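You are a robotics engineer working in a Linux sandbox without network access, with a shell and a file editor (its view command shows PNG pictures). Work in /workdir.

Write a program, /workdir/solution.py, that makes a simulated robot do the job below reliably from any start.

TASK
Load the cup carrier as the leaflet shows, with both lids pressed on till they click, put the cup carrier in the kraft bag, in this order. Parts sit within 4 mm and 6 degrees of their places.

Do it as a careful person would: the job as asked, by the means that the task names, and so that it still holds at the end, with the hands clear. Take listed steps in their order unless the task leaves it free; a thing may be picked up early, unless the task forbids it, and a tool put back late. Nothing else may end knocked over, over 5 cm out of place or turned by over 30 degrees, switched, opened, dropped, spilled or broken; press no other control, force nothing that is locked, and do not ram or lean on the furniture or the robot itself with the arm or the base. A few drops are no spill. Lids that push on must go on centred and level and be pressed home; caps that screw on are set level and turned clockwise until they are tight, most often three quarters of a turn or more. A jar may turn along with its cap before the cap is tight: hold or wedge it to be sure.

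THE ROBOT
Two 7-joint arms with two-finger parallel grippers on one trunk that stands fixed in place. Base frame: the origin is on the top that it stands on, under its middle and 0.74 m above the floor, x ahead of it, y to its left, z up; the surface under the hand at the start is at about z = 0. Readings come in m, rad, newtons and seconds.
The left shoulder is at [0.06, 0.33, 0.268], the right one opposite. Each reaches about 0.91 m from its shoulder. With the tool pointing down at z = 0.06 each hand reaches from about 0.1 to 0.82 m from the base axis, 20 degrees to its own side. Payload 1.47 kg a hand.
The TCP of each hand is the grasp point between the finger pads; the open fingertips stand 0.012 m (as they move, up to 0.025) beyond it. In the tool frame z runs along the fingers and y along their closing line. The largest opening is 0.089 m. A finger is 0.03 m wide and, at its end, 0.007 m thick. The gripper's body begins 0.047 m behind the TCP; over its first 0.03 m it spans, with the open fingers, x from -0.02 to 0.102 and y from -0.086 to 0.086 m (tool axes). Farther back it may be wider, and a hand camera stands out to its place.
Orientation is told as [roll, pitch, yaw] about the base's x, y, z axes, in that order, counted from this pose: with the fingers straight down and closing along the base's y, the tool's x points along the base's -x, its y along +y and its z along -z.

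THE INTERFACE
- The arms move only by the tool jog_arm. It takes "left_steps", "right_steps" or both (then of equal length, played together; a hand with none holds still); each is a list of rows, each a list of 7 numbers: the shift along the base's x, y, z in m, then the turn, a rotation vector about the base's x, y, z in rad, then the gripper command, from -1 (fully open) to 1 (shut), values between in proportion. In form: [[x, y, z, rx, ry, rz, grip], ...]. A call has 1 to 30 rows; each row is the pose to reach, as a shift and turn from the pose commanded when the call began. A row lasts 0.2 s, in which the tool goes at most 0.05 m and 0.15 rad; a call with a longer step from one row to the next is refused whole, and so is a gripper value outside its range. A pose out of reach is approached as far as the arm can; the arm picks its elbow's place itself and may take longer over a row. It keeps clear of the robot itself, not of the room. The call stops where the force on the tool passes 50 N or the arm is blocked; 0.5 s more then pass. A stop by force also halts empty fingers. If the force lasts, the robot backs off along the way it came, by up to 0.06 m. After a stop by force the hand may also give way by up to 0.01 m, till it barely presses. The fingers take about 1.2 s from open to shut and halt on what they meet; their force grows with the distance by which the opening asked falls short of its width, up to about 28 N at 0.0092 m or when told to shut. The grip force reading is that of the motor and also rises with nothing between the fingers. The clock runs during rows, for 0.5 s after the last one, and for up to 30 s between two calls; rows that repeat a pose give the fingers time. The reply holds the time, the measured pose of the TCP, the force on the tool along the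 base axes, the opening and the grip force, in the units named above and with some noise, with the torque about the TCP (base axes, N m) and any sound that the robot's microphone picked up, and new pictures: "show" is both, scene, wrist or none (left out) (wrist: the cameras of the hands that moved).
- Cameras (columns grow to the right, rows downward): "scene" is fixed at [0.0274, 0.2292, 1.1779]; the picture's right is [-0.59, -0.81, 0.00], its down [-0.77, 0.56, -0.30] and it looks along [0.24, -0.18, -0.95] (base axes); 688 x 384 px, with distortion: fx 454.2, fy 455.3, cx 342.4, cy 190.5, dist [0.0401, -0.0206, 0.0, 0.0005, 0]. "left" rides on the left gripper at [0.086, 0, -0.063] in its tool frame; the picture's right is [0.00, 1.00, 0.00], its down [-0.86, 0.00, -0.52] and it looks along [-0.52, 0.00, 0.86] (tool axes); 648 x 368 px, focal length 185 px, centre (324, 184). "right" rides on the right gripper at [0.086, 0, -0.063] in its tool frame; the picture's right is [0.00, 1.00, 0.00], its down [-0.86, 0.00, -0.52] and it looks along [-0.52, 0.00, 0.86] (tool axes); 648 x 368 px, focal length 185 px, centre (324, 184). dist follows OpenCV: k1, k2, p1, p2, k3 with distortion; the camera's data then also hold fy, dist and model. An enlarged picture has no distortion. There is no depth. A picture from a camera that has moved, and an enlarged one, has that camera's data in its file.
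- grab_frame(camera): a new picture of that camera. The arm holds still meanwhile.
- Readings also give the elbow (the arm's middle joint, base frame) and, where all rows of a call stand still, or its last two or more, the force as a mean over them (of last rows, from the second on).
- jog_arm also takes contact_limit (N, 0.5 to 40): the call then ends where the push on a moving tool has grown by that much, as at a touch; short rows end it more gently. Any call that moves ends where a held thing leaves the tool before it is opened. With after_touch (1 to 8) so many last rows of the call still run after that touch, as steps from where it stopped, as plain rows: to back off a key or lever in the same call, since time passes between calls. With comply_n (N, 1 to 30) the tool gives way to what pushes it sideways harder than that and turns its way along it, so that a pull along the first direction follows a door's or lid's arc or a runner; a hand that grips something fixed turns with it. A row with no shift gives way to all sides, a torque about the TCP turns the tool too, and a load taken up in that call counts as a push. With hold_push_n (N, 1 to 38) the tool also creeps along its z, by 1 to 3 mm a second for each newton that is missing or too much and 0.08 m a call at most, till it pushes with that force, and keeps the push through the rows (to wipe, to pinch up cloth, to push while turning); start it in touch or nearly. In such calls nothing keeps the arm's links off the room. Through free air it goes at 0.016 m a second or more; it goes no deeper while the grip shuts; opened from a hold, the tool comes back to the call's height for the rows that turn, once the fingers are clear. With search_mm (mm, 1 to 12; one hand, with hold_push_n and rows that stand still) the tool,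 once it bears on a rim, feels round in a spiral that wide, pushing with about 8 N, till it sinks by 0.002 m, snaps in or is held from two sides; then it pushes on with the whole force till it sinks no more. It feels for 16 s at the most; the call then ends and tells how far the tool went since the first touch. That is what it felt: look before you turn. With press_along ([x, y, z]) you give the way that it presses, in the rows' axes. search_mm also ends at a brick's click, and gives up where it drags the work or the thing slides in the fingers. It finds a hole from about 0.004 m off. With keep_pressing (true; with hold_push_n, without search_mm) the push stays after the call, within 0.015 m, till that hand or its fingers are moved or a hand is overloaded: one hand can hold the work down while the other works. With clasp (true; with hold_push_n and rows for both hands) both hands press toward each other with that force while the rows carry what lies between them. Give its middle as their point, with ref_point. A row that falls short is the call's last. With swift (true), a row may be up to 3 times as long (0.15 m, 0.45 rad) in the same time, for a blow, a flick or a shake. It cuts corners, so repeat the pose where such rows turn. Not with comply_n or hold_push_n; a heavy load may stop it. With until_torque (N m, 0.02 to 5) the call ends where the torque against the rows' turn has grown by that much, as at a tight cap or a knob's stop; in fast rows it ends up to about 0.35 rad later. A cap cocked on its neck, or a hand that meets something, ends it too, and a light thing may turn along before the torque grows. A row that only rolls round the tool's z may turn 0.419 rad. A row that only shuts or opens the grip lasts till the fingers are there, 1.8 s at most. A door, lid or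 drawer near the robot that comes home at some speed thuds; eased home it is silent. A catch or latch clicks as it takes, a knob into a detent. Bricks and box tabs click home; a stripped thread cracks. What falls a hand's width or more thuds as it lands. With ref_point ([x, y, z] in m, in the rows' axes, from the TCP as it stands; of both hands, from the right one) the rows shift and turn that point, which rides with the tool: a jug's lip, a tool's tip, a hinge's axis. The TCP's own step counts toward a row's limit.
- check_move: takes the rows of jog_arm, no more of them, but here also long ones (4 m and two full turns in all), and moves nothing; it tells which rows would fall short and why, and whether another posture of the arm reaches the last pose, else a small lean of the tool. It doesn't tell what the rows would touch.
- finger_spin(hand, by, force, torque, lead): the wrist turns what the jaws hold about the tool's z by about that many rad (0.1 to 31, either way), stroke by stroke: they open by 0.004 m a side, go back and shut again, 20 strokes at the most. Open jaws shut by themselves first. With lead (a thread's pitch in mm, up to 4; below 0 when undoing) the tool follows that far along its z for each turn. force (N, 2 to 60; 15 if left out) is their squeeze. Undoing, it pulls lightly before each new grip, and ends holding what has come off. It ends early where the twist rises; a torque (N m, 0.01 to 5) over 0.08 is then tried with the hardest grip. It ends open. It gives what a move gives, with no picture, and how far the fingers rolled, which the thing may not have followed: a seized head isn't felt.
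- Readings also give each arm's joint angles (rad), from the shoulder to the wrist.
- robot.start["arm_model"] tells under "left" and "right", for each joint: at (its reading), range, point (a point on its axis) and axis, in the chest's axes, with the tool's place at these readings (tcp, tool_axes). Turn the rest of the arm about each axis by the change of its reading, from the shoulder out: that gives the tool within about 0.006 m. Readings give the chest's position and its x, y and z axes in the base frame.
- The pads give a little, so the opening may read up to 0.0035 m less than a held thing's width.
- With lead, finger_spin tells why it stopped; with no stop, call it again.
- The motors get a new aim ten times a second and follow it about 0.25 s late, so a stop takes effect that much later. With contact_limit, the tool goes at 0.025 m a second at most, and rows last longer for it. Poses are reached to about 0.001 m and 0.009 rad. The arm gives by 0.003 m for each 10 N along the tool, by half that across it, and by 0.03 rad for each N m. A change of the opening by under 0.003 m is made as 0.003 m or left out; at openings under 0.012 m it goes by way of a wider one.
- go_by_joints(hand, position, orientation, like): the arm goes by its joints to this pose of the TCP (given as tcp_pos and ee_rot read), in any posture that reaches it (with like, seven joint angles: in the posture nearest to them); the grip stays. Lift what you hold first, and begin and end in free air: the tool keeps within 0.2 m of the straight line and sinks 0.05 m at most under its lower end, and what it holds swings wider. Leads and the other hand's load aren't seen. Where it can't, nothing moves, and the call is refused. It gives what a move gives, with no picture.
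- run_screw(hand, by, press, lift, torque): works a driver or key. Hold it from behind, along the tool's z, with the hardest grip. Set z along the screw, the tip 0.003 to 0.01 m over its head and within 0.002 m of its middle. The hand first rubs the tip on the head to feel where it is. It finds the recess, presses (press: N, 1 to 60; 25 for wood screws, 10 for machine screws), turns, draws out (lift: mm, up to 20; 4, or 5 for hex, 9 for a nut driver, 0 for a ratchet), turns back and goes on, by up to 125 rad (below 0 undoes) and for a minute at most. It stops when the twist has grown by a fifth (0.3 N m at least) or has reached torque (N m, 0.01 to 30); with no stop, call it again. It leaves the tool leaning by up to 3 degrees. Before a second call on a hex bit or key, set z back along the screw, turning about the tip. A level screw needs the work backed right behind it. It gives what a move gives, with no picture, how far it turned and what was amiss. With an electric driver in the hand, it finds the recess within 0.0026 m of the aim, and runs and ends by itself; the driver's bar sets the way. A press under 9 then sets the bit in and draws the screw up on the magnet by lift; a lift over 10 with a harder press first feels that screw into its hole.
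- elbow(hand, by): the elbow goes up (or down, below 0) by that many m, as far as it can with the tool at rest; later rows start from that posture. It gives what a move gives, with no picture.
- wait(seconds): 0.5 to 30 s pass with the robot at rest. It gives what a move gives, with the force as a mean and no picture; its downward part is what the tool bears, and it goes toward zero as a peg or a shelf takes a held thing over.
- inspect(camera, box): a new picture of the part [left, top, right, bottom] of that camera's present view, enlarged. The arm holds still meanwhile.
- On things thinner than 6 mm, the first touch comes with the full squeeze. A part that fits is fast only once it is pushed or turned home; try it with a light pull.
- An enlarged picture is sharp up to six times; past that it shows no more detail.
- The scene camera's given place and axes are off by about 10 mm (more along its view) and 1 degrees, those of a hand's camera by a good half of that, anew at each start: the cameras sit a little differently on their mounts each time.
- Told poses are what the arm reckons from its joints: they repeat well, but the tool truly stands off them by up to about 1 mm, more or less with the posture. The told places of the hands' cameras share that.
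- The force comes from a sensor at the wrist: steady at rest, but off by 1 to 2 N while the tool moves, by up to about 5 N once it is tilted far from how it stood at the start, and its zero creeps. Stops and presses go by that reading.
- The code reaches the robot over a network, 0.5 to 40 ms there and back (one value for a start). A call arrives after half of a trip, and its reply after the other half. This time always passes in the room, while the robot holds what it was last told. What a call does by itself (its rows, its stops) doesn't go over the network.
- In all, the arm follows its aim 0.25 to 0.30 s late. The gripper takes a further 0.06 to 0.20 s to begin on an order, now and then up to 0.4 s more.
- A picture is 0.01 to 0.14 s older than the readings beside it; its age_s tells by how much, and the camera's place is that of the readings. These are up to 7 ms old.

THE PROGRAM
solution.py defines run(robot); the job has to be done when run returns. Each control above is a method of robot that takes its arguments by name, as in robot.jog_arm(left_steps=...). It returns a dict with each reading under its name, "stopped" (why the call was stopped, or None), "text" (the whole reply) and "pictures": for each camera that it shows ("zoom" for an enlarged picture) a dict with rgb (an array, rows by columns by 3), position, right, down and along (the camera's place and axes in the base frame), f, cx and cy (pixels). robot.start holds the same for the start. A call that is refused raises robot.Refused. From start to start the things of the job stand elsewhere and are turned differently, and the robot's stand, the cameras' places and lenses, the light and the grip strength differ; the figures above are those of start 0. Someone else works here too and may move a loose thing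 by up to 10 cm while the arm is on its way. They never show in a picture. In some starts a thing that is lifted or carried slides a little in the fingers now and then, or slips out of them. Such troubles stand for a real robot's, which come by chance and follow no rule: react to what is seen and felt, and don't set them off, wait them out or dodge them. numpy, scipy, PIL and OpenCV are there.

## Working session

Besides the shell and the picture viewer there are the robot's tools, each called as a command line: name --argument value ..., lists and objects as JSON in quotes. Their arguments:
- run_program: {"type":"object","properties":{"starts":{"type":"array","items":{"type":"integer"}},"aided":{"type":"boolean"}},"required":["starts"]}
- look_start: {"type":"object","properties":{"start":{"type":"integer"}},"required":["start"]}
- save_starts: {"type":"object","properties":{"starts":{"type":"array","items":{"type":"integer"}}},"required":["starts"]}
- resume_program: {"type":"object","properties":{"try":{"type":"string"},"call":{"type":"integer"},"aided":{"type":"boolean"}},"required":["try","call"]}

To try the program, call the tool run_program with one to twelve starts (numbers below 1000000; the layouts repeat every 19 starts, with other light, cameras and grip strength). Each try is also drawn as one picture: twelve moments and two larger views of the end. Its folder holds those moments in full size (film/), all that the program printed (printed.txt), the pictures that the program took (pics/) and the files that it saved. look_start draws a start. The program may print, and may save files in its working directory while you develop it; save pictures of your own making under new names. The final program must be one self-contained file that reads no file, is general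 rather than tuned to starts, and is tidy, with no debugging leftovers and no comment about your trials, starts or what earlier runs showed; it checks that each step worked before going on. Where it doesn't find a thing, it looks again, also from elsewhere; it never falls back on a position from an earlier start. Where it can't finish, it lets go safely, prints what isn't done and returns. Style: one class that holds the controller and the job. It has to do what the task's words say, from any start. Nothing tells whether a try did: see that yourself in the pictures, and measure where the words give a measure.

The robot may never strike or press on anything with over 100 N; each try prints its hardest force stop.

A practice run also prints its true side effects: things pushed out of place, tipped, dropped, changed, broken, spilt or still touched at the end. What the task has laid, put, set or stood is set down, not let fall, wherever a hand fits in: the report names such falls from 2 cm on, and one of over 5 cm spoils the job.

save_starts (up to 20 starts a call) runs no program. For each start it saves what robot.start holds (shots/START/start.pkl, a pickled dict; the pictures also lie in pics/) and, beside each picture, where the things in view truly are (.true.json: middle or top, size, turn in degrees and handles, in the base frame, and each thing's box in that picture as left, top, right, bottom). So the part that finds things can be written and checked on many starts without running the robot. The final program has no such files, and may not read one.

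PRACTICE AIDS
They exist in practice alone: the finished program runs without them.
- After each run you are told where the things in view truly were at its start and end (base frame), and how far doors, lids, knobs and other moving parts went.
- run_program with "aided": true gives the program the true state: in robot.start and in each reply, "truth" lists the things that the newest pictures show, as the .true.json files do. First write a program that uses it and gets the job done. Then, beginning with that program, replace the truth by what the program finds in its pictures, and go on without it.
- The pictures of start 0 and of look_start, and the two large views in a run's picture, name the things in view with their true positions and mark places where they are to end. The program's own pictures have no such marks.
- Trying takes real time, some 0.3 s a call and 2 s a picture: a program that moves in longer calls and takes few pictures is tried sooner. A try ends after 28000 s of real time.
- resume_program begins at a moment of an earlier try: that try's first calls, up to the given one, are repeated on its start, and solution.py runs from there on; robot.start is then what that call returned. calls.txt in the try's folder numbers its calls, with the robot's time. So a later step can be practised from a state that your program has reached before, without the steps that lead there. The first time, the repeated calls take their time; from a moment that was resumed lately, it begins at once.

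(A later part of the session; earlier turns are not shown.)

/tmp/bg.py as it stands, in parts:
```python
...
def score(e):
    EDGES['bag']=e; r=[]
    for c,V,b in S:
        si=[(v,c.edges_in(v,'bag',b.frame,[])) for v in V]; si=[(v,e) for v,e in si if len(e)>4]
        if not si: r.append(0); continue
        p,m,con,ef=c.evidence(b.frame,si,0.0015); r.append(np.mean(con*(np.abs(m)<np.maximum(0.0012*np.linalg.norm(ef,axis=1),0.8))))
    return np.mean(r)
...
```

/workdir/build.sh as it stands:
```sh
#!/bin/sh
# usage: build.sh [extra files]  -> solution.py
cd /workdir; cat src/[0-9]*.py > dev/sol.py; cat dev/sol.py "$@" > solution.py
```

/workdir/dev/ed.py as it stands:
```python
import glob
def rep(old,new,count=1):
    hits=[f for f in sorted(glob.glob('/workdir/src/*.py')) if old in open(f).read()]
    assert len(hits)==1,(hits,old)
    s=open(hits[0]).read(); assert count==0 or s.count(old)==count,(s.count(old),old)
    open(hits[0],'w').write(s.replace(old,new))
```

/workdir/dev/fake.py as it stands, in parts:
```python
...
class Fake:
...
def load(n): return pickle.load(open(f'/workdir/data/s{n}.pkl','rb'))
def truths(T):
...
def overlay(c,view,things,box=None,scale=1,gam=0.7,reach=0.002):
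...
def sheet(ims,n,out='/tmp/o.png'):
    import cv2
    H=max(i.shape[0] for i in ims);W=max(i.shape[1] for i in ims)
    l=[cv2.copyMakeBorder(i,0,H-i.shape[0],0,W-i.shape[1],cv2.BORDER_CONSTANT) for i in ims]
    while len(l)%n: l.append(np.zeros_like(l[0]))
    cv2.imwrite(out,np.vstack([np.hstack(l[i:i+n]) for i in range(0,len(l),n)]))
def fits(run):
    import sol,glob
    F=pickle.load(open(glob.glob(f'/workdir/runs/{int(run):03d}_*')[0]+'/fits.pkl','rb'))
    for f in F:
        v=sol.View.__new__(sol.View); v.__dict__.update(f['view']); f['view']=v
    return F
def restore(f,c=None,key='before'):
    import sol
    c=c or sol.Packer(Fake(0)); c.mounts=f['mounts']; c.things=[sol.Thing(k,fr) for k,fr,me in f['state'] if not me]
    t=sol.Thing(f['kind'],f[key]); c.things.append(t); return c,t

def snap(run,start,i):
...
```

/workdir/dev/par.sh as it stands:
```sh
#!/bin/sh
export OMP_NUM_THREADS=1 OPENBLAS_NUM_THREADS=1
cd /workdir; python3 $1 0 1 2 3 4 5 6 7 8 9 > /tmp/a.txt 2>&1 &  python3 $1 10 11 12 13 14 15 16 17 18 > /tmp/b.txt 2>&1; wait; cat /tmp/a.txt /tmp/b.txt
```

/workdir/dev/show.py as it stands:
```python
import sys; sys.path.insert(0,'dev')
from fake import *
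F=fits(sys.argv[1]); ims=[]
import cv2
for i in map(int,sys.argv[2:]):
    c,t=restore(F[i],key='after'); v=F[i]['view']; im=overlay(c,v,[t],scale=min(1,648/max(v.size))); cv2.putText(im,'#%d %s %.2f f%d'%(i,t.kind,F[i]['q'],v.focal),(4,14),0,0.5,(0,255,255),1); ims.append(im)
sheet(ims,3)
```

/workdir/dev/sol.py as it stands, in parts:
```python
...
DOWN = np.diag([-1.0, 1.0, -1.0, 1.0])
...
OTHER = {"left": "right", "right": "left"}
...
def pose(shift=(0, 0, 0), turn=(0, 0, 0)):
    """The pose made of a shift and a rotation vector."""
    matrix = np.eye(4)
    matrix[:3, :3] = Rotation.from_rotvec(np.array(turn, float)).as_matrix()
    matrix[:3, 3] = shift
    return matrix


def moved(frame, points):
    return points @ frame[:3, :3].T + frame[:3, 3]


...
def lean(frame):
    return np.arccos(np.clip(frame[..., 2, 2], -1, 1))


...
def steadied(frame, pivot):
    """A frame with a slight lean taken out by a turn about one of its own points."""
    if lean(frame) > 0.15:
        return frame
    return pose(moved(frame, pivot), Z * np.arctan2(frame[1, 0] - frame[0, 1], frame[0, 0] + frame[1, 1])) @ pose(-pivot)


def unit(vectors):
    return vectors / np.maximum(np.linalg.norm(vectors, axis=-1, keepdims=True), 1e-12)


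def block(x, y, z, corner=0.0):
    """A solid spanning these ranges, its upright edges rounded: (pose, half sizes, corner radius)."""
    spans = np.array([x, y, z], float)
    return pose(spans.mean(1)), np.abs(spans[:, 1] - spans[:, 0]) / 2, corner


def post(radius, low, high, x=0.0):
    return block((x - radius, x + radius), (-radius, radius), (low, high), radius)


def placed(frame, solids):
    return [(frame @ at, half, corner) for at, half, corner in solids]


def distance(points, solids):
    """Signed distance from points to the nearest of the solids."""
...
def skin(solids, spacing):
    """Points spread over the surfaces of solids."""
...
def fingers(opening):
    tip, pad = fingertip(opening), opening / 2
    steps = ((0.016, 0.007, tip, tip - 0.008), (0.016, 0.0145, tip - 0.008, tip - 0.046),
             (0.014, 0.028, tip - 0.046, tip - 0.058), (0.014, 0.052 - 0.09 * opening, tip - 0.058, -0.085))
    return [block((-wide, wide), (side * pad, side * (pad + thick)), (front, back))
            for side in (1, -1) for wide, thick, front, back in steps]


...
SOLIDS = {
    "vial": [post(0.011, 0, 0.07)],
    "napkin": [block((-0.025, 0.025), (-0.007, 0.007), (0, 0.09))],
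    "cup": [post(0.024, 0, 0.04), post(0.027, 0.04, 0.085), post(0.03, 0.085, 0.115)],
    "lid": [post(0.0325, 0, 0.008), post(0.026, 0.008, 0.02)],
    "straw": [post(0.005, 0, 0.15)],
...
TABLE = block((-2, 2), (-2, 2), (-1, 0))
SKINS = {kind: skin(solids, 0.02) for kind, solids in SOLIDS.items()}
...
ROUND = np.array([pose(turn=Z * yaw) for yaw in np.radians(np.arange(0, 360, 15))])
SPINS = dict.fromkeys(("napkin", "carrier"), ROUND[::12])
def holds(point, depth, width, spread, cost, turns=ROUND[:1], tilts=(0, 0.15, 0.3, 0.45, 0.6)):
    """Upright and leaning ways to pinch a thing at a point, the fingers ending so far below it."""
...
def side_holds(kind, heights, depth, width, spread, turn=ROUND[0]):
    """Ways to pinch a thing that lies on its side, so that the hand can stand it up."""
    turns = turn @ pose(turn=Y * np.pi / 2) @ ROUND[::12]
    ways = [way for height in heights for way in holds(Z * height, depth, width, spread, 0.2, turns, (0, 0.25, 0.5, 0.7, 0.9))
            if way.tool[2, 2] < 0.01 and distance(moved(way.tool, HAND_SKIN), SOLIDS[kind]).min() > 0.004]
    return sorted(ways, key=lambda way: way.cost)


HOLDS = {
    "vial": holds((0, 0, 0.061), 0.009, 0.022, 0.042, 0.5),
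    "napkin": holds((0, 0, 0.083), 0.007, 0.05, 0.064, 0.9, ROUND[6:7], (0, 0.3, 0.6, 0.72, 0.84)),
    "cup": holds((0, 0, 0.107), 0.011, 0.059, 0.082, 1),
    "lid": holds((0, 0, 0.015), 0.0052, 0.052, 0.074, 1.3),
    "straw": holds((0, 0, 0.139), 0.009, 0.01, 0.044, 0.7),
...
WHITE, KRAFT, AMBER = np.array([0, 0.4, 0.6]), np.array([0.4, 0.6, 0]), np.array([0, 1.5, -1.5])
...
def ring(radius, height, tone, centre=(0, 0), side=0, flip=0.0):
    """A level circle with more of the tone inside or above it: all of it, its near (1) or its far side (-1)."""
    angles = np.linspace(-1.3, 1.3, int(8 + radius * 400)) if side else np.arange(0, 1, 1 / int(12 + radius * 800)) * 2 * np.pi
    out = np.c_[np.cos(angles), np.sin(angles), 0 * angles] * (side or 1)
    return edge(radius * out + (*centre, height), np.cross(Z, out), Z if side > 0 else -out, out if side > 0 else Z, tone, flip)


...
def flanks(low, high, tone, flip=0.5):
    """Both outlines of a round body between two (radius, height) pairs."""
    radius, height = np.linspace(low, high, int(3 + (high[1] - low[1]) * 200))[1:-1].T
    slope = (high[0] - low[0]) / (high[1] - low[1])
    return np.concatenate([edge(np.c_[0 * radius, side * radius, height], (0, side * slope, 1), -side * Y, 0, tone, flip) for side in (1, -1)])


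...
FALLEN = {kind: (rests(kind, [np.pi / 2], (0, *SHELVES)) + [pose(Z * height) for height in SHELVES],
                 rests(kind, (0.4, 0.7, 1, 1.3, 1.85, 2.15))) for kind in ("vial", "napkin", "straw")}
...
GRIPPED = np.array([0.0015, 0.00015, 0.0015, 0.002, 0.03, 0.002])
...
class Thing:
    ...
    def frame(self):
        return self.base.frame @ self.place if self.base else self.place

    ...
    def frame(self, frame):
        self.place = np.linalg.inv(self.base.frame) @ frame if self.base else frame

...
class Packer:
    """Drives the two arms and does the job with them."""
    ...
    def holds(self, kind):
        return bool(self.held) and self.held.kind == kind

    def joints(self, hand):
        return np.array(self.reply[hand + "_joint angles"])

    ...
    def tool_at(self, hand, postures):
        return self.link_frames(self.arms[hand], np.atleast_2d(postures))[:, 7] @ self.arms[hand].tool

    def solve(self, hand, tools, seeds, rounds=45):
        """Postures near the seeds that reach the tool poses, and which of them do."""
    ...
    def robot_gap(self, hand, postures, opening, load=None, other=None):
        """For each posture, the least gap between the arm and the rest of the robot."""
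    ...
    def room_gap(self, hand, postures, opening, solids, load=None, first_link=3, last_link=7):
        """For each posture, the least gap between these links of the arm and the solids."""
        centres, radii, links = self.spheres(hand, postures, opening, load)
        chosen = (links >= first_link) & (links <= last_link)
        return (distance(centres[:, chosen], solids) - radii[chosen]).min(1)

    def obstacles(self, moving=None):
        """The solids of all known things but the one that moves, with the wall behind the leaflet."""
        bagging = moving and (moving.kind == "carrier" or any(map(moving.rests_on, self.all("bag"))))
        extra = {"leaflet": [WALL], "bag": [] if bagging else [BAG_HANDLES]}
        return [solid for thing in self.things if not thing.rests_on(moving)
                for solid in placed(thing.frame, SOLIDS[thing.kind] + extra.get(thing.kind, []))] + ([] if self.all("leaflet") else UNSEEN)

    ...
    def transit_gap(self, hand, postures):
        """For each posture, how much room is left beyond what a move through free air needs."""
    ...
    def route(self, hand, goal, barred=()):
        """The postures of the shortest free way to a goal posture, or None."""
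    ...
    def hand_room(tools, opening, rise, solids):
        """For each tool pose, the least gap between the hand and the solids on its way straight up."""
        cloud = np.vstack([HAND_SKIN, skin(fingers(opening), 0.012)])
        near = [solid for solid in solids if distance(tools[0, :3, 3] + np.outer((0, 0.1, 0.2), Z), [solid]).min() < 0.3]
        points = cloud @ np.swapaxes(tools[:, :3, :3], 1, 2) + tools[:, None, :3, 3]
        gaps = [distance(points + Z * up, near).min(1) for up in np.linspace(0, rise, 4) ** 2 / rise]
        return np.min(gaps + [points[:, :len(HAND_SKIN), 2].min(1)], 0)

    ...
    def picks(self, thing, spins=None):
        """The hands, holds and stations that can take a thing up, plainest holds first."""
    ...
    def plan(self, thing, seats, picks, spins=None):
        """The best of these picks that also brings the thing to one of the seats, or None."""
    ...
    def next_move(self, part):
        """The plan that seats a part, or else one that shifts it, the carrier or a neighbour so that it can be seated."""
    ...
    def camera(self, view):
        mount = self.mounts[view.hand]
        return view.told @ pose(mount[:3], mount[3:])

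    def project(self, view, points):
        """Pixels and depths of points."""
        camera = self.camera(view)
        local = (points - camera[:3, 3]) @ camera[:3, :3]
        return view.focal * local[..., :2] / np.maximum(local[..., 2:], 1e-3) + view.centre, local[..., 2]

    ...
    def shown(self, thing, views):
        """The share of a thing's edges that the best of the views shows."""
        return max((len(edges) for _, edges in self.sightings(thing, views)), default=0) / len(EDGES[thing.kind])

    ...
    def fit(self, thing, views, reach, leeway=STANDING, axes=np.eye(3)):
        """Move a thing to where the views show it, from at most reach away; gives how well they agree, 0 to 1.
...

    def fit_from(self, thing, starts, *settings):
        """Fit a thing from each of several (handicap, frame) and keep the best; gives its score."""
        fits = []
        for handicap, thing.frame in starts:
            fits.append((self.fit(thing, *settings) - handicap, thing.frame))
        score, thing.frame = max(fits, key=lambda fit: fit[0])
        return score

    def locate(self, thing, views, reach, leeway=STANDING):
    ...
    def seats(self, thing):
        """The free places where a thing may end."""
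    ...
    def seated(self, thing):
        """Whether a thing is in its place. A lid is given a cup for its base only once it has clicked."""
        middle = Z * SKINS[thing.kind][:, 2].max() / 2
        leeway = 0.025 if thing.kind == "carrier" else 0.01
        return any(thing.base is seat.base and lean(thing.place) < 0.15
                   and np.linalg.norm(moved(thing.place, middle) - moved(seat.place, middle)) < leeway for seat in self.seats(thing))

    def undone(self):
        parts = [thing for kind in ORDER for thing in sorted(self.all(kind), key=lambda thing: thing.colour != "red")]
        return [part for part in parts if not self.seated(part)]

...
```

```bash
cd /workdir; python3 dev/show.py 33 0 >/dev/null 2>&1; cat > /tmp/t1.py <<'E'
import sys; sys.path.insert(0,'dev')
from fake import *; from sol import *
for i in (3,5,6,8):
    c,S=snap(33,4,i); h=S['hand']; g=S['goal']
    print(i,h,'now',c.joints(h),'goal',g, 'tool',c.tool_at(h,g)[0,:3,3],'other',c.joints(OTHER[h]))
    ends=np.array([c.joints(h),g])
    print('  gap',c.transit_gap(h,ends),'robot',c.robot_gap(h,ends,c.opening[h]),'room',c.room_gap(h,ends,c.opening[h],c.obstacles()+[TABLE]))
    print('  route',c.route(h,g))
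E
python3 /tmp/t1.py; grep -n "" runs/033_start4/calls.txt | sed -n 176,204p | cut -c1-250
```

```text
3 right now [ 0.382 -0.726  0.133  2.567  0.206  1.178  2.41 ] goal [ 1.439  0.593  0.743  1.177 -0.376  2.109  0.021] tool [-0.067  0.113  0.294] other [-2.723 -0.264 -0.058  1.51  -0.016  1.899  2.831]
  gap [0.057 0.01 ] robot [0.158 0.03 ] room [0.077 0.122]
  route None
5 right now [ 0.374 -0.73   0.129  2.498  0.201  1.25   2.416] goal [ 1.48   0.573  0.67   1.18  -0.347  2.099 -0.004] tool [-0.067  0.113  0.294] other [-2.723 -0.264 -0.058  1.51  -0.016  1.899  2.831]
  gap [0.081 0.012] robot [0.166 0.032] room [0.101 0.122]
  route None
6 left now [-2.723 -0.264 -0.058  1.51  -0.016  1.899  2.831] goal [ 2.082 -0.767  0.001  2.356  0.     1.553 -1.991] tool [-0.065  0.108  0.34 ] other [-2.721 -0.267 -0.058  1.511 -0.017  1.895  2.436]
  gap [0.099 0.007] robot [0.119 0.03 ] room [0.174 0.027]
  route None
8 right now [-2.719 -0.267 -0.058  1.513 -0.017  1.895  2.438] goal [ 1.564  0.734  0.689  0.962 -0.429  2.292  0.016] tool [-0.068  0.115  0.293] other [-2.674 -0.262 -0.094  1.508 -0.024  1.899 -2.538]
  gap [0.121 0.008] robot [0.141 0.028] room [0.283 0.122]
  route None
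176:176 239.0 s grab_frame
177:177 239.1 s inspect
178:178 241.2 s jog_arm
179:179 243.7 s jog_arm
180:180 245.0 s jog_arm
181:181 249.6 s go_by_joints
182:182 252.2 s go_by_joints
183:183 261.6 s go_by_joints
184:184 265.2 s go_by_joints
185:185 266.2 s wait
186:186 266.2 s grab_frame
187:187 266.2 s inspect
188:188 268.4 s go_by_joints
189:189 269.4 s wait
190:190 269.4 s grab_frame
191:191 269.4 s inspect
192:192 271.5 s go_by_joints
193:193 272.5 s wait
194:194 272.6 s grab_frame
195:195 272.6 s inspect
196:196 276.1 s go_by_joints
197:197 277.1 s wait
198:198 277.2 s grab_frame
199:199 277.2 s inspect
200:200 281.8 s go_by_joints
201:201 284.0 s go_by_joints
202:202 284.9 s jog_arm
```

```bash
cd /workdir; cat > dev/show.py <<'E'
import sys; sys.path.insert(0,'dev')
from fake import *
run,start=sys.argv[1].split(':')
F=fits(run,start); ims=[]
import cv2
for i in map(int,sys.argv[2:]):
    c,t=restore(F[i],key='after'); v=F[i]['view']; im=overlay(c,v,[t],scale=min(1,648/max(v.size))); cv2.putText(im,'#%d %s %.2f f%d'%(i,t.kind,F[i]['q'],v.focal),(4,14),0,0.5,(0,255,255),1); ims.append(im)
sheet(ims,2)
E
sed -i "s/^def fits(run):/def fits(run,start='*'):/; s/glob.glob(f'\/workdir\/runs\/{int(run):03d}_\*')/glob.glob(f'\/workdir\/runs\/{int(run):03d}_start{start}')/" dev/fake.py; python3 dev/show.py 33:17 53 59 65 198 200 204
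```

```text
(no output)
```

View /tmp/o.png

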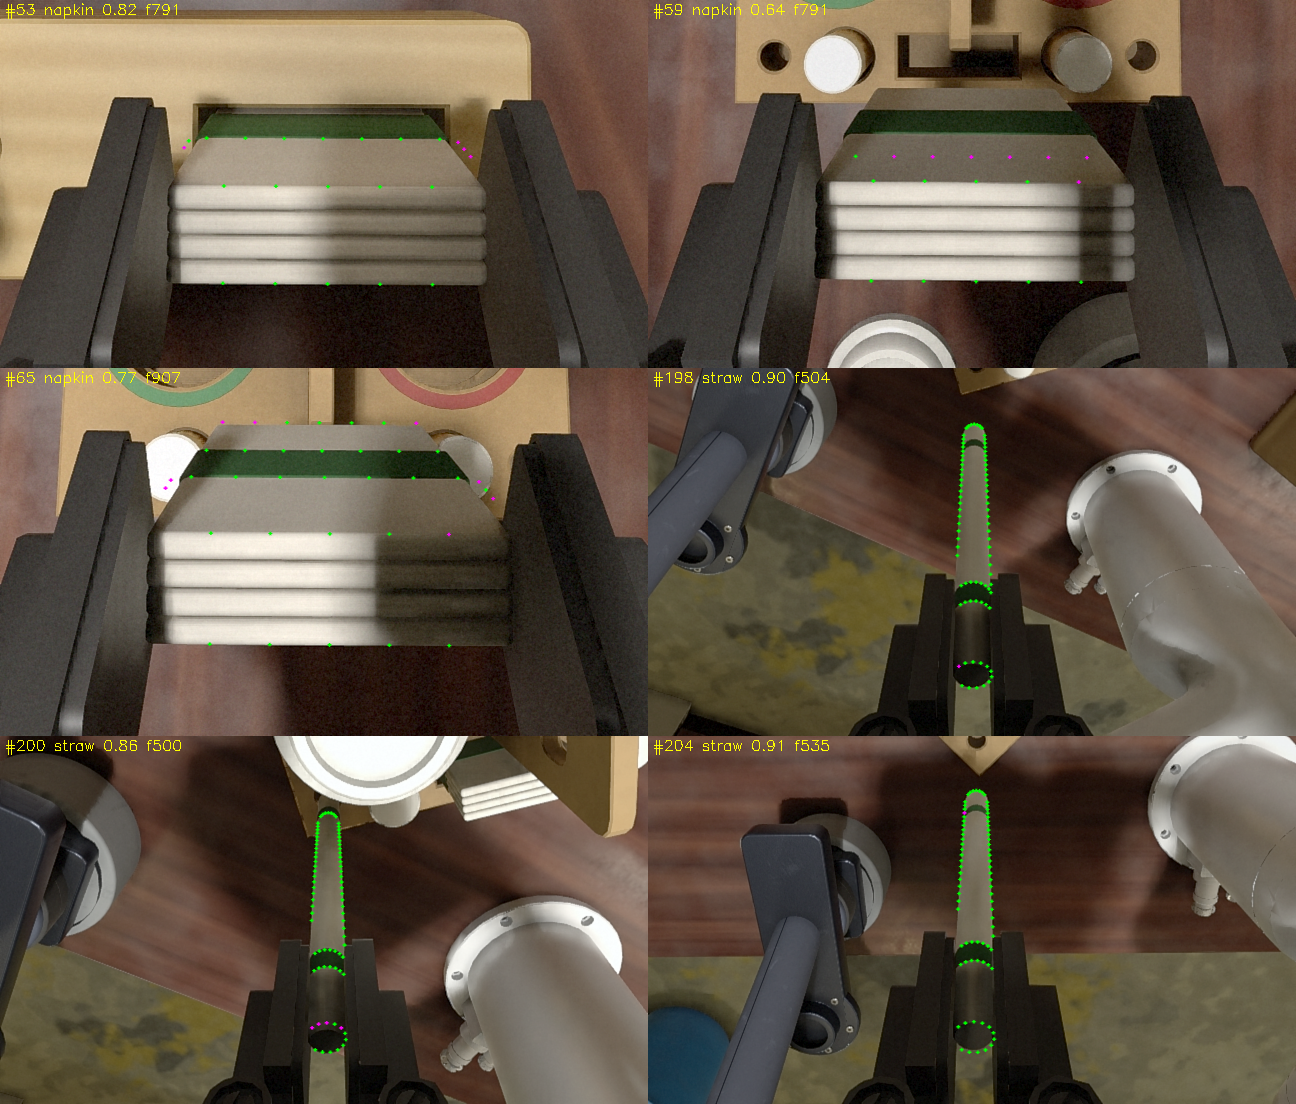

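```bash
cd /workdir; cat > /tmp/t2.py <<'E'
import sys; sys.path.insert(0,'dev')
from fake import *; from sol import *
F=fits(33,17); ims=[]
for i in (198,204,207,195):
    c,t=restore(F[i],key='after'); v=F[i]['view']
    cam=c.camera(v); eye=cam[:3,3]; d=unit((eye-t.frame[:3,3])-((eye-t.frame[:3,3])@t.frame[:3,2])*t.frame[:3,2])
    zs=np.arange(0,0.15,0.001); P=t.frame[:3,3]+0.005*d+zs[:,None]*t.frame[:3,2]
    px,_=c.project(v,P); col=cv2.remap(v.rgb,px[None].astype(np.float32),None,cv2.INTER_LINEAR)[0]
    print(i,[(int(z*1e3+.5),*map(int,k)) for z,k in zip(zs,col)][0:45:2])
    p=px[15].astype(int); ims.append(cv2.resize(v.rgb[max(p[1]-40,0):p[1]+40,p[0]-40:p[0]+40,::-1],None,fx=4,fy=4,interpolation=cv2.INTER_CUBIC))
sheet(ims,4)
E
python3 /tmp/t2.py
```

```text
198 [(0, 15, 5, 1), (2, 33, 24, 15), (4, 90, 81, 66), (6, 88, 79, 62), (8, 86, 79, 62), (10, 85, 77, 60), (12, 86, 78, 60), (14, 87, 77, 62), (16, 86, 77, 60), (18, 87, 78, 61), (20, 84, 77, 62), (22, 23, 27, 12), (24, 11, 22, 6), (26, 12, 23, 7), (28, 42, 42, 27), (30, 88, 80, 64), (32, 86, 78, 62), (34, 86, 79, 61), (36, 88, 79, 62), (38, 88, 79, 62), (40, 86, 78, 61), (42, 84, 77, 59), (44, 82, 75, 58)]
204 [(0, 13, 6, 2), (2, 30, 23, 14), (4, 98, 90, 74), (6, 95, 85, 66), (8, 92, 82, 63), (10, 91, 82, 63), (12, 92, 82, 63), (14, 91, 81, 61), (16, 90, 79, 60), (18, 90, 79, 60), (20, 83, 76, 58), (22, 35, 43, 22), (24, 20, 38, 16), (26, 21, 39, 16), (28, 35, 42, 22), (30, 85, 80, 62), (32, 86, 76, 58), (34, 87, 78, 59), (36, 89, 80, 60), (38, 91, 82, 62), (40, 93, 83, 64), (42, 95, 85, 67), (44, 92, 84, 66)]
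207 [(0, 8, 4, 1), (2, 10, 4, 0), (4, 22, 13, 4), (6, 31, 20, 6), (8, 37, 24, 7), (10, 40, 26, 8), (12, 42, 28, 9), (14, 42, 28, 9), (16, 40, 27, 9), (18, 37, 25, 8), (20, 34, 25, 10), (22, 14, 13, 2), (24, 9, 10, 3), (26, 10, 11, 4), (28, 15, 13, 2), (30, 42, 34, 18), (32, 46, 37, 19), (34, 46, 38, 21), (36, 47, 38, 22), (38, 51, 42, 25), (40, 52, 44, 27), (42, 54, 46, 29), (44, 56, 48, 31)]
195 [(0, 84, 61, 26), (2, 83, 61, 24), (4, 82, 60, 25), (6, 81, 60, 24), (8, 80, 59, 23), (10, 81, 60, 25), (12, 83, 61, 27), (14, 83, 62, 27), (16, 83, 62, 27), (18, 84, 63, 29), (20, 84, 64, 29), (22, 85, 64, 30), (24, 86, 64, 31), (26, 84, 65, 30), (28, 84, 65, 31), (30, 83, 64, 31), (32, 56, 42, 19), (34, 24, 16, 4), (36, 24, 17, 8), (38, 31, 23, 11), (40, 43, 34, 20), (42, 57, 48, 32), (44, 68, 59, 41)]
```

View /tmp/o.png

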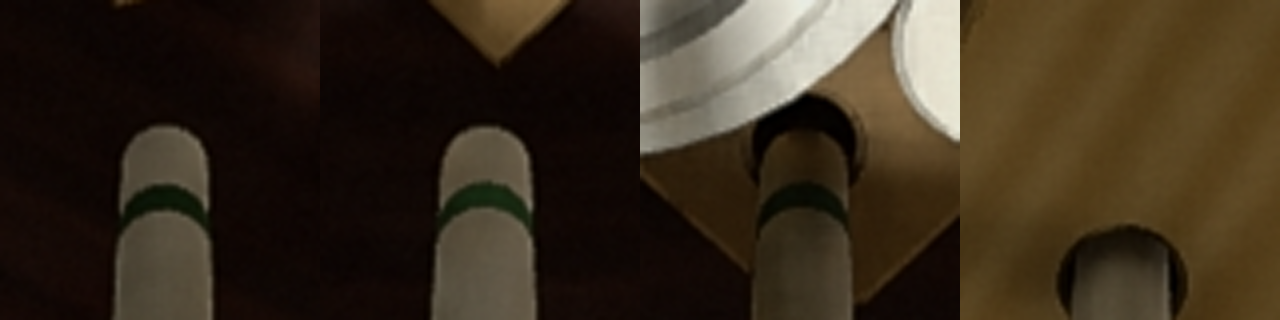

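```bash
cd /workdir; cat > /tmp/e.py <<'E'
import sys; sys.path.insert(0,'/workdir/dev')
from ed import rep
rep('''              [ring(0.005, 0.13, WHITE, side=1), ring(0.005, 0.1222, -WHITE, side=1), flanks((0.005, 0.13), (0.005, 0.15), WHITE),
               flanks((0.005, 0), (0.005, 0.122), WHITE), ring(0.0045, 0.001, WHITE, side=1, flip=0.4), ends(0.0045, 0.0045, 0.15, WHITE, WHITE)]),''',
'''              [ring(0.005, band + side * 0.0039, side * WHITE, side=1) for band in (0.0239, 0.1261) for side in (1, -1)]
              + [flanks((0.005, low), (0.005, high), WHITE) for low, high in ((0, 0.02), (0.028, 0.122), (0.13, 0.15))]
              + [ring(0.0045, 0.001, WHITE, side=1, flip=0.4), ends(0.0045, 0.0045, 0.15, WHITE, WHITE)]),''')
rep('''        lifted, good = self.solve(hand, pose(Z * 0.12) @ self.tool_at(hand, ends), ends)
''','''        shifts = [pose(Z * 0.12)] + [pose(0.14 * spin[:3, 0] + Z * 0.03) for spin in ROUND[::3]]
        beside, good = self.solve(hand, np.vstack([shift @ self.tool_at(hand, ends) for shift in shifts]), np.tile(ends, (len(shifts), 1)))
''')
rep('''        nodes = np.vstack([ends, lifted[good], *stops])
''','''        nodes = np.vstack([beside[good], *stops])
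        nodes = np.vstack([ends, nodes[self.transit_gap(hand, nodes) > 0]])
''')
E
python3 /tmp/e.py; ./build.sh dev/trace.py; time python3 /tmp/t1.py
```

```text
3 right now [ 0.382 -0.726  0.133  2.567  0.206  1.178  2.41 ] goal [ 1.439  0.593  0.743  1.177 -0.376  2.109  0.021] tool [-0.067  0.113  0.294] other [-2.723 -0.264 -0.058  1.51  -0.016  1.899  2.831]
  gap [0.057 0.01 ] robot [0.158 0.03 ] room [0.077 0.122]
  route None
5 right now [ 0.374 -0.73   0.129  2.498  0.201  1.25   2.416] goal [ 1.48   0.573  0.67   1.18  -0.347  2.099 -0.004] tool [-0.067  0.113  0.294] other [-2.723 -0.264 -0.058  1.51  -0.016  1.899  2.831]
  gap [0.081 0.012] robot [0.166 0.032] room [0.101 0.122]
  route None
6 left now [-2.723 -0.264 -0.058  1.51  -0.016  1.899  2.831] goal [ 2.082 -0.767  0.001  2.356  0.     1.553 -1.991] tool [-0.065  0.108  0.34 ] other [-2.721 -0.267 -0.058  1.511 -0.017  1.895  2.436]
  gap [0.099 0.007] robot [0.119 0.03 ] room [0.174 0.027]
  route [[-1.2   -0.613  0.     1.441  0.     2.314  2.831]
 [-0.8   -0.613  0.     1.441  0.     2.314  2.831]
 [ 1.6   -0.613  0.     1.441  0.     2.314 -1.991]
 [ 2.158 -0.785  0.28   2.246  0.197  1.659 -1.697]
 [ 2.082 -0.767  0.001  2.356  0.     1.553 -1.991]]
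8 right now [-2.719 -0.267 -0.058  1.513 -0.017  1.895  2.438] goal [ 1.564  0.734  0.689  0.962 -0.429  2.292  0.016] tool [-0.068  0.115  0.293] other [-2.674 -0.262 -0.094  1.508 -0.024  1.899 -2.538]
  gap [0.121 0.008] robot [0.141 0.028] room [0.283 0.122]
  route None
real	0m11.718s
user	0m11.701s
sys	0m0.078s
```

```bash
cd /workdir; cat > /tmp/t3.py <<'E'
import sys; sys.path.insert(0,'dev')
from fake import *; from sol import *
c,S=snap(33,4,3); h=S['hand']; g=S['goal']
tool=c.tool_at(h,g)[0]; print(tool)
shifts = [pose(Z * 0.12)] + [pose(0.14 * spin[:3, 0] + Z * 0.03) for spin in ROUND[::3]]
for sh in shifts:
    q,ok=c.solve(h,(sh@tool)[None],g[None])
    print(sh[:3,3],ok,q[0],c.transit_gap(h,np.linspace(g,q[0],8)))
for d in (-0.3,-0.6,-1):
    print(d,c.transit_gap(h,np.linspace(g,g+[d,0,0,0,0,0,0],8)))
print(c.arms[h].low,c.arms[h].high)
E
python3 /tmp/t3.py
```

```text
[[-0.415  0.865  0.284 -0.067]
 [ 0.714  0.502 -0.488  0.113]
 [-0.565 -0.    -0.825  0.294]
 [ 0.     0.     0.     1.   ]]
[0.   0.   0.12] [False] [ 1.913  0.827  0.107  0.277 -0.255  2.623 -0.267] [ 0.01  -0.005 -0.017 -0.023 -0.025 -0.018 -0.003 -0.02 ]
[0.14 0.   0.03] [ True] [ 1.16   0.447  0.73   1.292 -0.447  2.091 -0.276] [ 0.01  -0.004 -0.019 -0.032 -0.042 -0.047 -0.045 -0.04 ]
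[0.099 0.099 0.03 ] [False] [ 1.754  1.002 -0.038  0.277 -0.26   2.399 -0.518] [ 0.01  -0.021 -0.046 -0.063 -0.074 -0.079 -0.077 -0.067]
[0.   0.14 0.03] [False] [ 1.866  1.028  0.066  0.277 -0.228  2.385 -0.288] [ 0.01  -0.01  -0.023 -0.03  -0.031 -0.026 -0.014 -0.026]
[-0.099  0.099  0.03 ] [False] [ 1.986  1.026  0.174  0.277 -0.202  2.413 -0.061] [ 0.01   0.001 -0.002  0.002 -0.002 -0.021 -0.044 -0.067]
[-0.14  0.    0.03] [False] [ 2.071  0.992  0.272  0.277 -0.19   2.475  0.088] [ 0.01   0.01   0.01  -0.005 -0.023 -0.043 -0.065 -0.071]
[-0.099 -0.099  0.03 ] [ True] [ 1.49   0.418  0.856  1.37  -0.165  2.075  0.262] [ 0.01   0.015  0.007 -0.002 -0.009 -0.015 -0.02  -0.03 ]
[-0.   -0.14  0.03] [ True] [ 1.146  0.003  0.864  1.766 -0.055  1.971 -0.092] [ 0.01   0.018  0.001 -0.016 -0.027 -0.035 -0.05  -0.06 ]
[ 0.099 -0.099  0.03 ] [ True] [ 1.006  0.035  0.797  1.745 -0.199  1.948 -0.305] [ 0.01   0.005  0.004 -0.006 -0.014 -0.017 -0.023 -0.024]
-0.3 [ 0.01  -0.01  -0.03  -0.049 -0.063 -0.066 -0.056 -0.061]
-0.6 [ 0.01  -0.03  -0.063 -0.056 -0.06  -0.067 -0.039  0.007]
-1 [ 0.01  -0.055 -0.059 -0.067 -0.009  0.074  0.09   0.077]
[-3.054 -2.025 -3.054 -0.052 -3.054 -1.658 -3.054] [3.054 2.059 3.054 3.159 3.054 3.107 3.054]
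```

```bash
cd /workdir; cat > /tmp/t3.py <<'E'
import sys; sys.path.insert(0,'dev')
from fake import *; from sol import *
c,S=snap(33,4,2); n=c.things[S['part']]
for h,w,p in c.picks(n): print(h,np.degrees(lean(p.tool@DOWN)).round(),p.tool[:3,2],p.tool[:3,0],p.margin,p.above)
solids=c.obstacles(n); frames=steadied(n.frame,HOLDS['napkin'][0].point)@SPINS['napkin']
h='left'; arm=c.arms[h]
rng=np.random.default_rng(0)
for w in HOLDS['napkin']:
    for tool in frames@w.tool:
        room=c.hand_room(tool[None],w.spread,0.185,solids)[0]
        if room<0.003: print('  no room',tool[:3,2],tool[:3,0],room.round(4)); continue
        seeds=rng.uniform(arm.low,arm.high,(300,7)); seeds[:,3]=np.abs(seeds[:,3])
        q,ok=c.solve(h,tool,seeds,60); q=q[ok]
        g=np.minimum(c.robot_gap(h,q,w.spread,None,arm.other),c.room_gap(h,q,w.spread,solids+[TABLE],last_link=6)) if len(q) else np.zeros(0)
        slack=np.minimum(q-arm.low,arm.high-q).min(1)
        o=np.argsort(-np.minimum(g,slack/3))[:3]
        print(tool[:3,2],tool[:3,0],'room %.3f'%room,len(q)); 
        for i in o: print('     ',q[i],g[i].round(3))
E
python3 /tmp/t3.py
```

```text
right 34.0 [ 0.284 -0.488 -0.825] [-0.415  0.714 -0.565] 0.5831608958342376 [ 1.439  0.593  0.743  1.177 -0.376  2.109  0.021]
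right 41.0 [ 0.331 -0.57  -0.752] [-0.378  0.65  -0.659] 0.7654740364167323 [ 1.566  0.737  0.688  0.956 -0.428  2.294  0.019]
right 48.0 [ 0.374 -0.644 -0.667] [-0.335  0.577 -0.745] 0.08406240946101595 [ 1.712  0.936  0.668  0.621 -0.544  2.525 -0.024]
  no room [ 0.  0. -1.] [-0.502  0.865  0.   ] 0.0003
  no room [ 0.  0. -1.] [ 0.502 -0.865  0.   ] 0.0003
  no room [ 0.148 -0.256 -0.955] [-0.48   0.826 -0.296] -0.0012
  no room [-0.148  0.256 -0.955] [ 0.48  -0.826 -0.296] -0.0008
  no room [-0.148  0.256 -0.955] [-0.48   0.826  0.296] -0.0008
  no room [ 0.148 -0.256 -0.955] [ 0.48  -0.826  0.296] -0.0012
[ 0.284 -0.488 -0.825] [-0.415  0.714 -0.565] room 0.010 119
      [-2.442 -1.625 -1.155  2.96  -1.52   2.204 -0.647] 0.04
      [ 0.453  1.166  2.121  2.974 -1.363  1.713 -0.706] 0.04
      [ 0.342  1.025  2.206  2.982 -1.304  1.552 -0.74 ] 0.04
[-0.284  0.488 -0.825] [ 0.415 -0.714 -0.565] room 0.009 142
      [ 3.004 -0.509 -1.264  2.626 -0.052  1.115  0.878] -0.044
      [-0.956 -0.454  2.551  2.201 -2.56  -1.194 -3.004] -0.045
      [ 0.852  0.669  1.077  2.154  3.004 -1.051 -2.148] -0.045
[-0.284  0.488 -0.825] [-0.415  0.714  0.565] room 0.009 130
      [-2.896  1.    -1.773  2.513  0.986  1.821  3.004] -0.034
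      [-2.896  1.    -1.773  2.513  0.986  1.821  3.004] -0.034
      [-2.896  1.001 -1.773  2.513  0.986  1.822  3.004] -0.034
[ 0.284 -0.488 -0.825] [ 0.415 -0.714  0.565] room 0.010 138
      [ 0.907 -1.329  1.239  2.73  -2.149 -0.901 -2.818] 0.037
      [-2.436 -1.637 -1.157  2.96  -1.525  2.218  2.495] 0.037
      [ 2.503  0.03   0.372  2.706  2.262 -0.803 -0.558] 0.037
[ 0.331 -0.57  -0.752] [-0.378  0.65  -0.659] room 0.016 140
      [-2.154  0.394 -1.243  2.643  2.592 -0.645  2.317] 0.042
      [ 2.274  0.161  0.722  2.735  2.122 -0.943  2.86 ] 0.042
      [ 1.056 -1.133  1.373  2.662 -2.476 -0.688  0.816] 0.042
[-0.331  0.57  -0.752] [ 0.378 -0.65  -0.659] room 0.015 129
      [ 2.587  0.931 -1.189  2.21  -2.222 -1.608  2.814] -0.044
      [ 0.863  0.786  1.045  2.084  3.004 -1.128 -2.166] -0.044
      [ 2.587  0.931 -1.189  2.21  -2.222 -1.608  2.814] -0.044
[-0.331  0.57  -0.752] [-0.378  0.65   0.659] room 0.015 143
      [ 0.864  0.786  1.044  2.084  3.004 -1.128  0.975] -0.044
      [ 3.004  1.952 -1.905  2.329  1.163  2.725  2.483] -0.044
      [ 3.004  1.953 -1.905  2.329  1.163  2.726  2.482] -0.044
[ 0.331 -0.57  -0.752] [ 0.378 -0.65   0.659] room 0.016 122
      [ 0.997 -1.448  1.3    2.726 -2.163 -0.899 -2.684] 0.042
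      [ 0.809  1.498  1.955  2.957 -1.514  2.218  2.622] 0.042
      [ 0.491  0.948  2.179  2.976 -1.323  1.629  2.54 ] 0.042
[ 0.374 -0.644 -0.667] [-0.335  0.577 -0.745] room 0.021 155
      [-2.481 -0.849 -1.024  2.958 -1.325  1.694 -0.465] 0.044
      [ 2.909 -0.478 -0.141  3.003 -1.038  1.122 -0.668] 0.044
      [-2.61  -0.723 -0.904  2.966 -1.271  1.551 -0.5  ] 0.044
[-0.374  0.644 -0.667] [ 0.335 -0.577 -0.745] room 0.020 139
      [ 3.004  1.658 -1.747  2.281  1.103  2.535 -0.566] -0.054
      [-0.736 -0.886  2.151  2.124 -2.293 -1.608  2.88 ] -0.054
      [ 0.87   0.904  1.024  2.013  3.004 -1.206 -2.175] -0.054
[-0.374  0.644 -0.667] [-0.335  0.577  0.745] room 0.020 131
      [ 2.405  0.886 -0.991  2.124 -2.293 -1.608 -0.261] -0.054
      [ 2.405  0.886 -0.991  2.124 -2.293 -1.608 -0.261] -0.054
      [ 0.87   0.904  1.024  2.013  3.004 -1.206  0.966] -0.054
[ 0.374 -0.644 -0.667] [ 0.335 -0.577  0.745] room 0.021 149
      [ 2.768  0.252  0.308  2.724  2.108 -0.991 -0.151] 0.044
      [-2.701 -0.659 -0.817  2.971 -1.238  1.472  2.619] 0.044
      [-2.033  1.27  -1.683  2.649 -2.467 -0.715 -2.216] 0.044
```

```bash
cd /workdir; cat > /tmp/e.py <<'E'
import sys; sys.path.insert(0,'/workdir/dev')
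from ed import rep
rep('''        """Fit a thing from each of several (handicap, frame) and keep the best; gives its score."""
        fits = []
        for handicap, thing.frame in starts:
            fits.append((self.fit(thing, *settings) - handicap, thing.frame))
        score, thing.frame = max(fits, key=lambda fit: fit[0])
        return score
''','''        """Fit a thing from each of several (handicap, frame) and keep the best, not merely the most hidden; gives its score."""
        fits = []
        for handicap, thing.frame in starts:
            fits.append((self.shown(thing, views) ** 0.5, self.fit(thing, views, *settings) - handicap, thing.frame))
        _, score, thing.frame = max(fits, key=lambda fit: fit[0] * fit[1])
        return score
''')
rep('def fit_from(self, thing, starts, *settings):','def fit_from(self, thing, starts, views, *settings):')
E
python3 /tmp/e.py; ./build.sh dev/trace.py; cat > /tmp/t4.py <<'E'
import sys; sys.path.insert(0,'dev')
from fake import *; from sol import *
import sol
for st in (10,13,17,6,8):
    F=fits(33,st)
    for i,f in enumerate(F):
        if f['kind']=='napkin' and 'gripped' in f:
            o=[]
            for k in (0.048,0.0504,0.052,0.0535,0.055,0.057):
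                c,t=restore(f,key='after'); c.held=t; c.way=SimpleNamespace(gripped=f['gripped']*0.0504/k)
                o.append(c.fit(t,[f['view']],0.002,GRIPPED,f['axes']))
            print(st,i,f['gripped'],np.array(o))
E
python3 /tmp/t4.py
```

```text
10 42 0.0463 [0.827 0.841 0.844 0.692 0.451 0.395]
10 48 0.0463 [0.606 0.753 0.753 0.73  0.626 0.501]
10 53 0.0463 [0.732 0.886 0.89  0.837 0.66  0.581]
13 76 0.0464 [0.    0.792 0.787 0.538 0.507 0.517]
13 82 0.0464 [0.    0.815 0.818 0.674 0.523 0.535]
13 86 0.0464 [0.    0.894 0.902 0.752 0.749 0.578]
17 53 0.0468 [0.818 0.821 0.827 0.822 0.72  0.541]
17 59 0.0468 [0.633 0.64  0.612 0.521 0.604 0.587]
17 65 0.0468 [0.734 0.767 0.751 0.763 0.66  0.682]
17 66 0.0468 [0.826 0.879 0.878 0.831 0.657 0.621]
17 67 0.0468 [0.834 0.876 0.866 0.782 0.662 0.657]
17 77 0.0468 [0.671 0.823 0.72  0.671 0.618 0.447]
17 81 0.0468 [0.495 0.611 0.568 0.545 0.387 0.377]
17 85 0.0468 [0.665 0.724 0.692 0.54  0.45  0.424]
6 81 0.0464 [0.736 0.75  0.753 0.769 0.567 0.449]
6 87 0.0464 [0.902 0.908 0.901 0.727 0.728 0.67 ]
6 92 0.0464 [0.917 0.929 0.912 0.82  0.722 0.624]
8 61 0.0464 [0.844 0.854 0.857 0.836 0.411 0.459]
8 66 0.0464 [0.946 0.931 0.924 0.877 0.54  0.498]
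8 70 0.0464 [0.964 0.979 0.954 0.953 0.676 0.488]
```

```bash
cd /workdir; cat > /tmp/e.py <<'E'
import sys; sys.path.insert(0,'/workdir/dev')
from ed import rep
rep('''            edges["point"][:, 0] *= self.way.gripped / 0.0504
''','''            squeezed = self.way.tool[:3, 1]
            edges["point"] -= np.outer(edges["point"] @ squeezed, squeezed) * (1 - self.way.gripped / (self.way.width + 0.001))
''')
rep('''(0, 0.3, 0.6, 0.72, 0.84)),
''','''(0, 0.3, 0.6, 0.72, 0.84))
              + holds((0, 0, 0.079), 0.009, 0.014, 0.034, 0.9),
''')
rep('''        tools = tools[(np.abs(tools[:, 2, 1]) < 0.14) & (tools[:, 2, 2] < 0.05)]
''','''        tips = tools[:, 2, 3] + (tools[:, 2, :3] @ skin(fingers(opening), 0.1).T).min(1)
        tools = tools[(np.abs(tools[:, 2, 1]) < 0.3) & (tools[:, 2, 2] < 0.05) & (tips > -0.0005)]
''')
rep('''side_holds("cup", (0.075,), 0.014, 0.055, 0.08)''','''side_holds("cup", (0.075,), 0.011, 0.055, 0.072) + side_holds("cup", (0.098,), 0.011, 0.058, 0.075) + side_holds("cup", (0.045,), 0.01, 0.051, 0.068)''')
E
python3 /tmp/e.py; ./build.sh dev/trace.py; cat > dev/mc.py <<'E'
import sys,time,os; sys.path.insert(0,'dev')
from fake import *; from sol import *
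KIND=os.environ.get('KIND','cup'); N=int(os.environ.get('N',2)); FULL=os.environ.get('FULL')
def show(p):
    return p.thing.kind[:3]+' %s%.0f/%.0f %.1f/%.1f'%(p.hand[0],np.degrees(lean(p.pick.tool@DOWN)),np.degrees(lean(p.place.tool@DOWN)),p.pick.margin,p.place.margin)
def scene(n,k,j):
    rng=np.random.default_rng([n,k,j])
    c=Packer(Fake(n)); c.things=truths(load(n)['truth'])
    c.ground = Delaunay(np.vstack([moved(thing.frame, SKINS[thing.kind])[:, :2] for thing in c.things if thing.kind != "leaflet"]))
    m=0
    while True:
        x=c.undone()[0]
        if x.kind==KIND:
            if m==k: break
            m+=1
        s=c.seats(x)[0]; x.base,x.place=s.base,s.place
    o=x.frame[:3,3]*[1,1,0]; x.base=None
    sol=[s for t in c.things if t is not x for s in placed(t.frame,SOLIDS[t.kind])]+[s for arm in c.arms.values() for s in placed(pose(arm.shoulder*[1,1,0]),[post(0.065,0,0.4)])]+[block((-0.15,0.05),(-0.05,0.05),(0,0.3))]
    while True:
        a=rng.uniform(0,2*np.pi); b=rng.uniform(0,2*np.pi); r=rng.uniform(0.02,0.11)
        x.place=pose(o+r*np.array([np.cos(b),np.sin(b),0]),Z*a)@FALLEN[KIND][0][0]
        if distance(moved(x.frame,SKINS[KIND]),sol).min()>0: return c,x
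if __name__=='__main__':
  for n in map(int,sys.argv[1:]):
    for k in range(1 if KIND=='napkin' else 2):
      for j in range(N):
        t=time.time(); c,x=scene(n,k,j); o=[]
        if not FULL:
            P=list(c.picks(x)); p=c.plan(x,c.seats(x),P)
            o.append('%d picks %.2f'%(len(P),max([q[2].margin for q in P],default=0))+(' '+show(p) if p else ' nodirect' if P else ' NOPICK'))
        else:
          for _ in range(4):
            if c.seated(x): break
            p=c.next_move(x)
            if not p: o.append('NONE'); break
            if not hasattr(p,'seat'): o.append('PUSH %s %s'%(p.hand,p.shift)); x.place=pose(p.shift)@x.place; continue
            c.working=p.hand; p.thing.base=p.seat.base; p.thing.frame=p.place.tool@np.linalg.inv(p.way.tool)
            o.append(show(p) if p.seat.base else 'SHIFT %s'%show(p))
        print(n,k,j,' | '.join(o),round(time.time()-t),flush=True)
E
time N=1 dev/par.sh dev/mc.py
```

```text
0 0 0 10 picks 1.00 nodirect 3
0 1 0 52 picks 1.00 cup l25/61 1.0/0.4 9
1 0 0 34 picks 1.00 cup l29/61 0.7/0.9 6
1 1 0 48 picks 1.00 nodirect 8
2 0 0 26 picks 1.00 cup l29/61 1.0/0.3 5
2 1 0 24 picks 1.00 cup l15/90 1.0/0.8 4
3 0 0 23 picks 1.00 cup l15/90 1.0/0.6 4
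3 1 0 27 picks 1.00 cup l29/61 1.0/0.8 3
4 0 0 6 picks 0.30 nodirect 3
4 1 0 38 picks 1.00 cup l39/50 0.6/0.5 7
5 0 0 20 picks 1.00 cup l18/76 1.0/1.0 4
5 1 0 47 picks 1.00 cup l49/38 1.0/0.5 8
6 0 0 37 picks 1.00 cup r39/50 1.0/1.0 6
6 1 0 48 picks 1.00 cup r4/90 1.0/1.0 6
7 0 0 54 picks 1.00 cup l25/61 1.0/0.9 7
7 1 0 36 picks 1.00 nodirect 6
8 0 0 41 picks 1.00 cup l18/76 1.0/0.9 7
8 1 0 50 picks 1.00 cup r39/50 1.0/0.1 7
9 0 0 14 picks 1.00 nodirect 4
9 1 0 37 picks 1.00 nodirect 6
10 0 0 54 picks 1.00 nodirect 7
10 1 0 42 picks 1.00 cup l10/76 1.0/0.9 4
11 0 0 0 picks 0.00 NOPICK 3
11 1 0 16 picks 1.00 nodirect 3
12 0 0 51 picks 1.00 cup r29/61 1.0/0.8 6
12 1 0 33 picks 0.58 cup l29/61 0.4/0.8 3
13 0 0 47 picks 1.00 cup l49/38 1.0/1.0 4
13 1 0 50 picks 1.00 cup l39/50 1.0/1.0 8
14 0 0 29 picks 1.00 nodirect 5
14 1 0 34 picks 1.00 nodirect 6
15 0 0 30 picks 1.00 nodirect 5
15 1 0 27 picks 1.00 cup l29/61 1.0/0.8 3
16 0 0 26 picks 1.00 cup l15/90 1.0/0.7 5
16 1 0 27 picks 1.00 cup l39/50 1.0/0.1 5
17 0 0 44 picks 1.00 cup r49/38 0.9/0.1 7
17 1 0 11 picks 1.00 nodirect 3
18 0 0 48 picks 1.00 cup l36/50 1.0/1.0 7
18 1 0 50 picks 1.00 cup r39/50 1.0/0.1 8
real	1m54.207s
user	3m13.270s
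sys	0m11.533s
```

```bash
cd /workdir; cat > /tmp/t5.py <<'E'
import sys,time; sys.path.insert(0,'dev')
from mc import *
c,S=snap(33,6,6); x=c.things[S['part']]
for h,w,p in c.picks(x): print(h,w.point,np.degrees(lean(p.tool@DOWN)).round(),p.margin.round(2),p.above)
t=time.time(); p=c.next_move(x); print(p and show(p),p and p.seat.base,time.time()-t)
c,S=snap(33,4,9); x=c.things[S['part']]
t=time.time(); p=c.next_move(x); print(p and show(p),p and p.seat.base,p and p.way.width, p and p.place.tool[:3,3],time.time()-t)
E
python3 /tmp/t5.py; (FULL=1 N=1 OMP_NUM_THREADS=1 OPENBLAS_NUM_THREADS=1 python3 dev/mc.py 0 1 4 7 9 10 11 14 15 17 > /tmp/mc1.txt 2>&1 &)
```

```text
left [0.    0.    0.045] 4.0 0.73 [-0.438 -1.084  0.634  2.688  0.531  1.398  0.354]
right [0.    0.    0.045] 4.0 1.0 [ 1.203  0.47  -0.011  1.42  -0.04   1.199  0.683]
left [0.    0.    0.045] 4.0 0.68 [ 1.    -0.953 -0.461  2.698 -0.448  1.343 -1.799]
right [0.    0.    0.045] 4.0 1.0 [ 1.228  0.47  -0.044  1.42  -0.024  1.199 -2.468]
left [0.    0.    0.045] 10.0 0.17 [ 0.461 -0.69  -0.175  2.598  0.027  1.347  0.848]
right [0.    0.    0.045] 10.0 0.17 [ 1.175  0.694 -0.063  1.023  0.143  1.577  0.59 ]
left [0.    0.    0.045] 10.0 0.17 [ 0.527 -0.699 -0.231  2.598 -0.007  1.346 -2.257]
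right [0.    0.    0.045] 10.0 0.17 [ 1.177  0.695 -0.066  1.022  0.145  1.577 -2.553]
left [0.    0.    0.045] 25.0 0.01 [ 0.056 -0.481  0.052  2.465  0.271  1.52   0.558]
left [0.    0.    0.045] 25.0 0.01 [ 0.036 -0.482  0.069  2.464  0.276  1.522 -2.591]
left [0.    0.    0.045] 36.0 0.04 [ 0.003 -0.309  0.027  2.36   0.323  1.646 -2.66 ]
cup l25/61 0.0/0.5 None 4.37618613243103
nap l0/0 0.3/1.0 None 0.014 [0.26  0.12  0.095] 10.47784161567688
```

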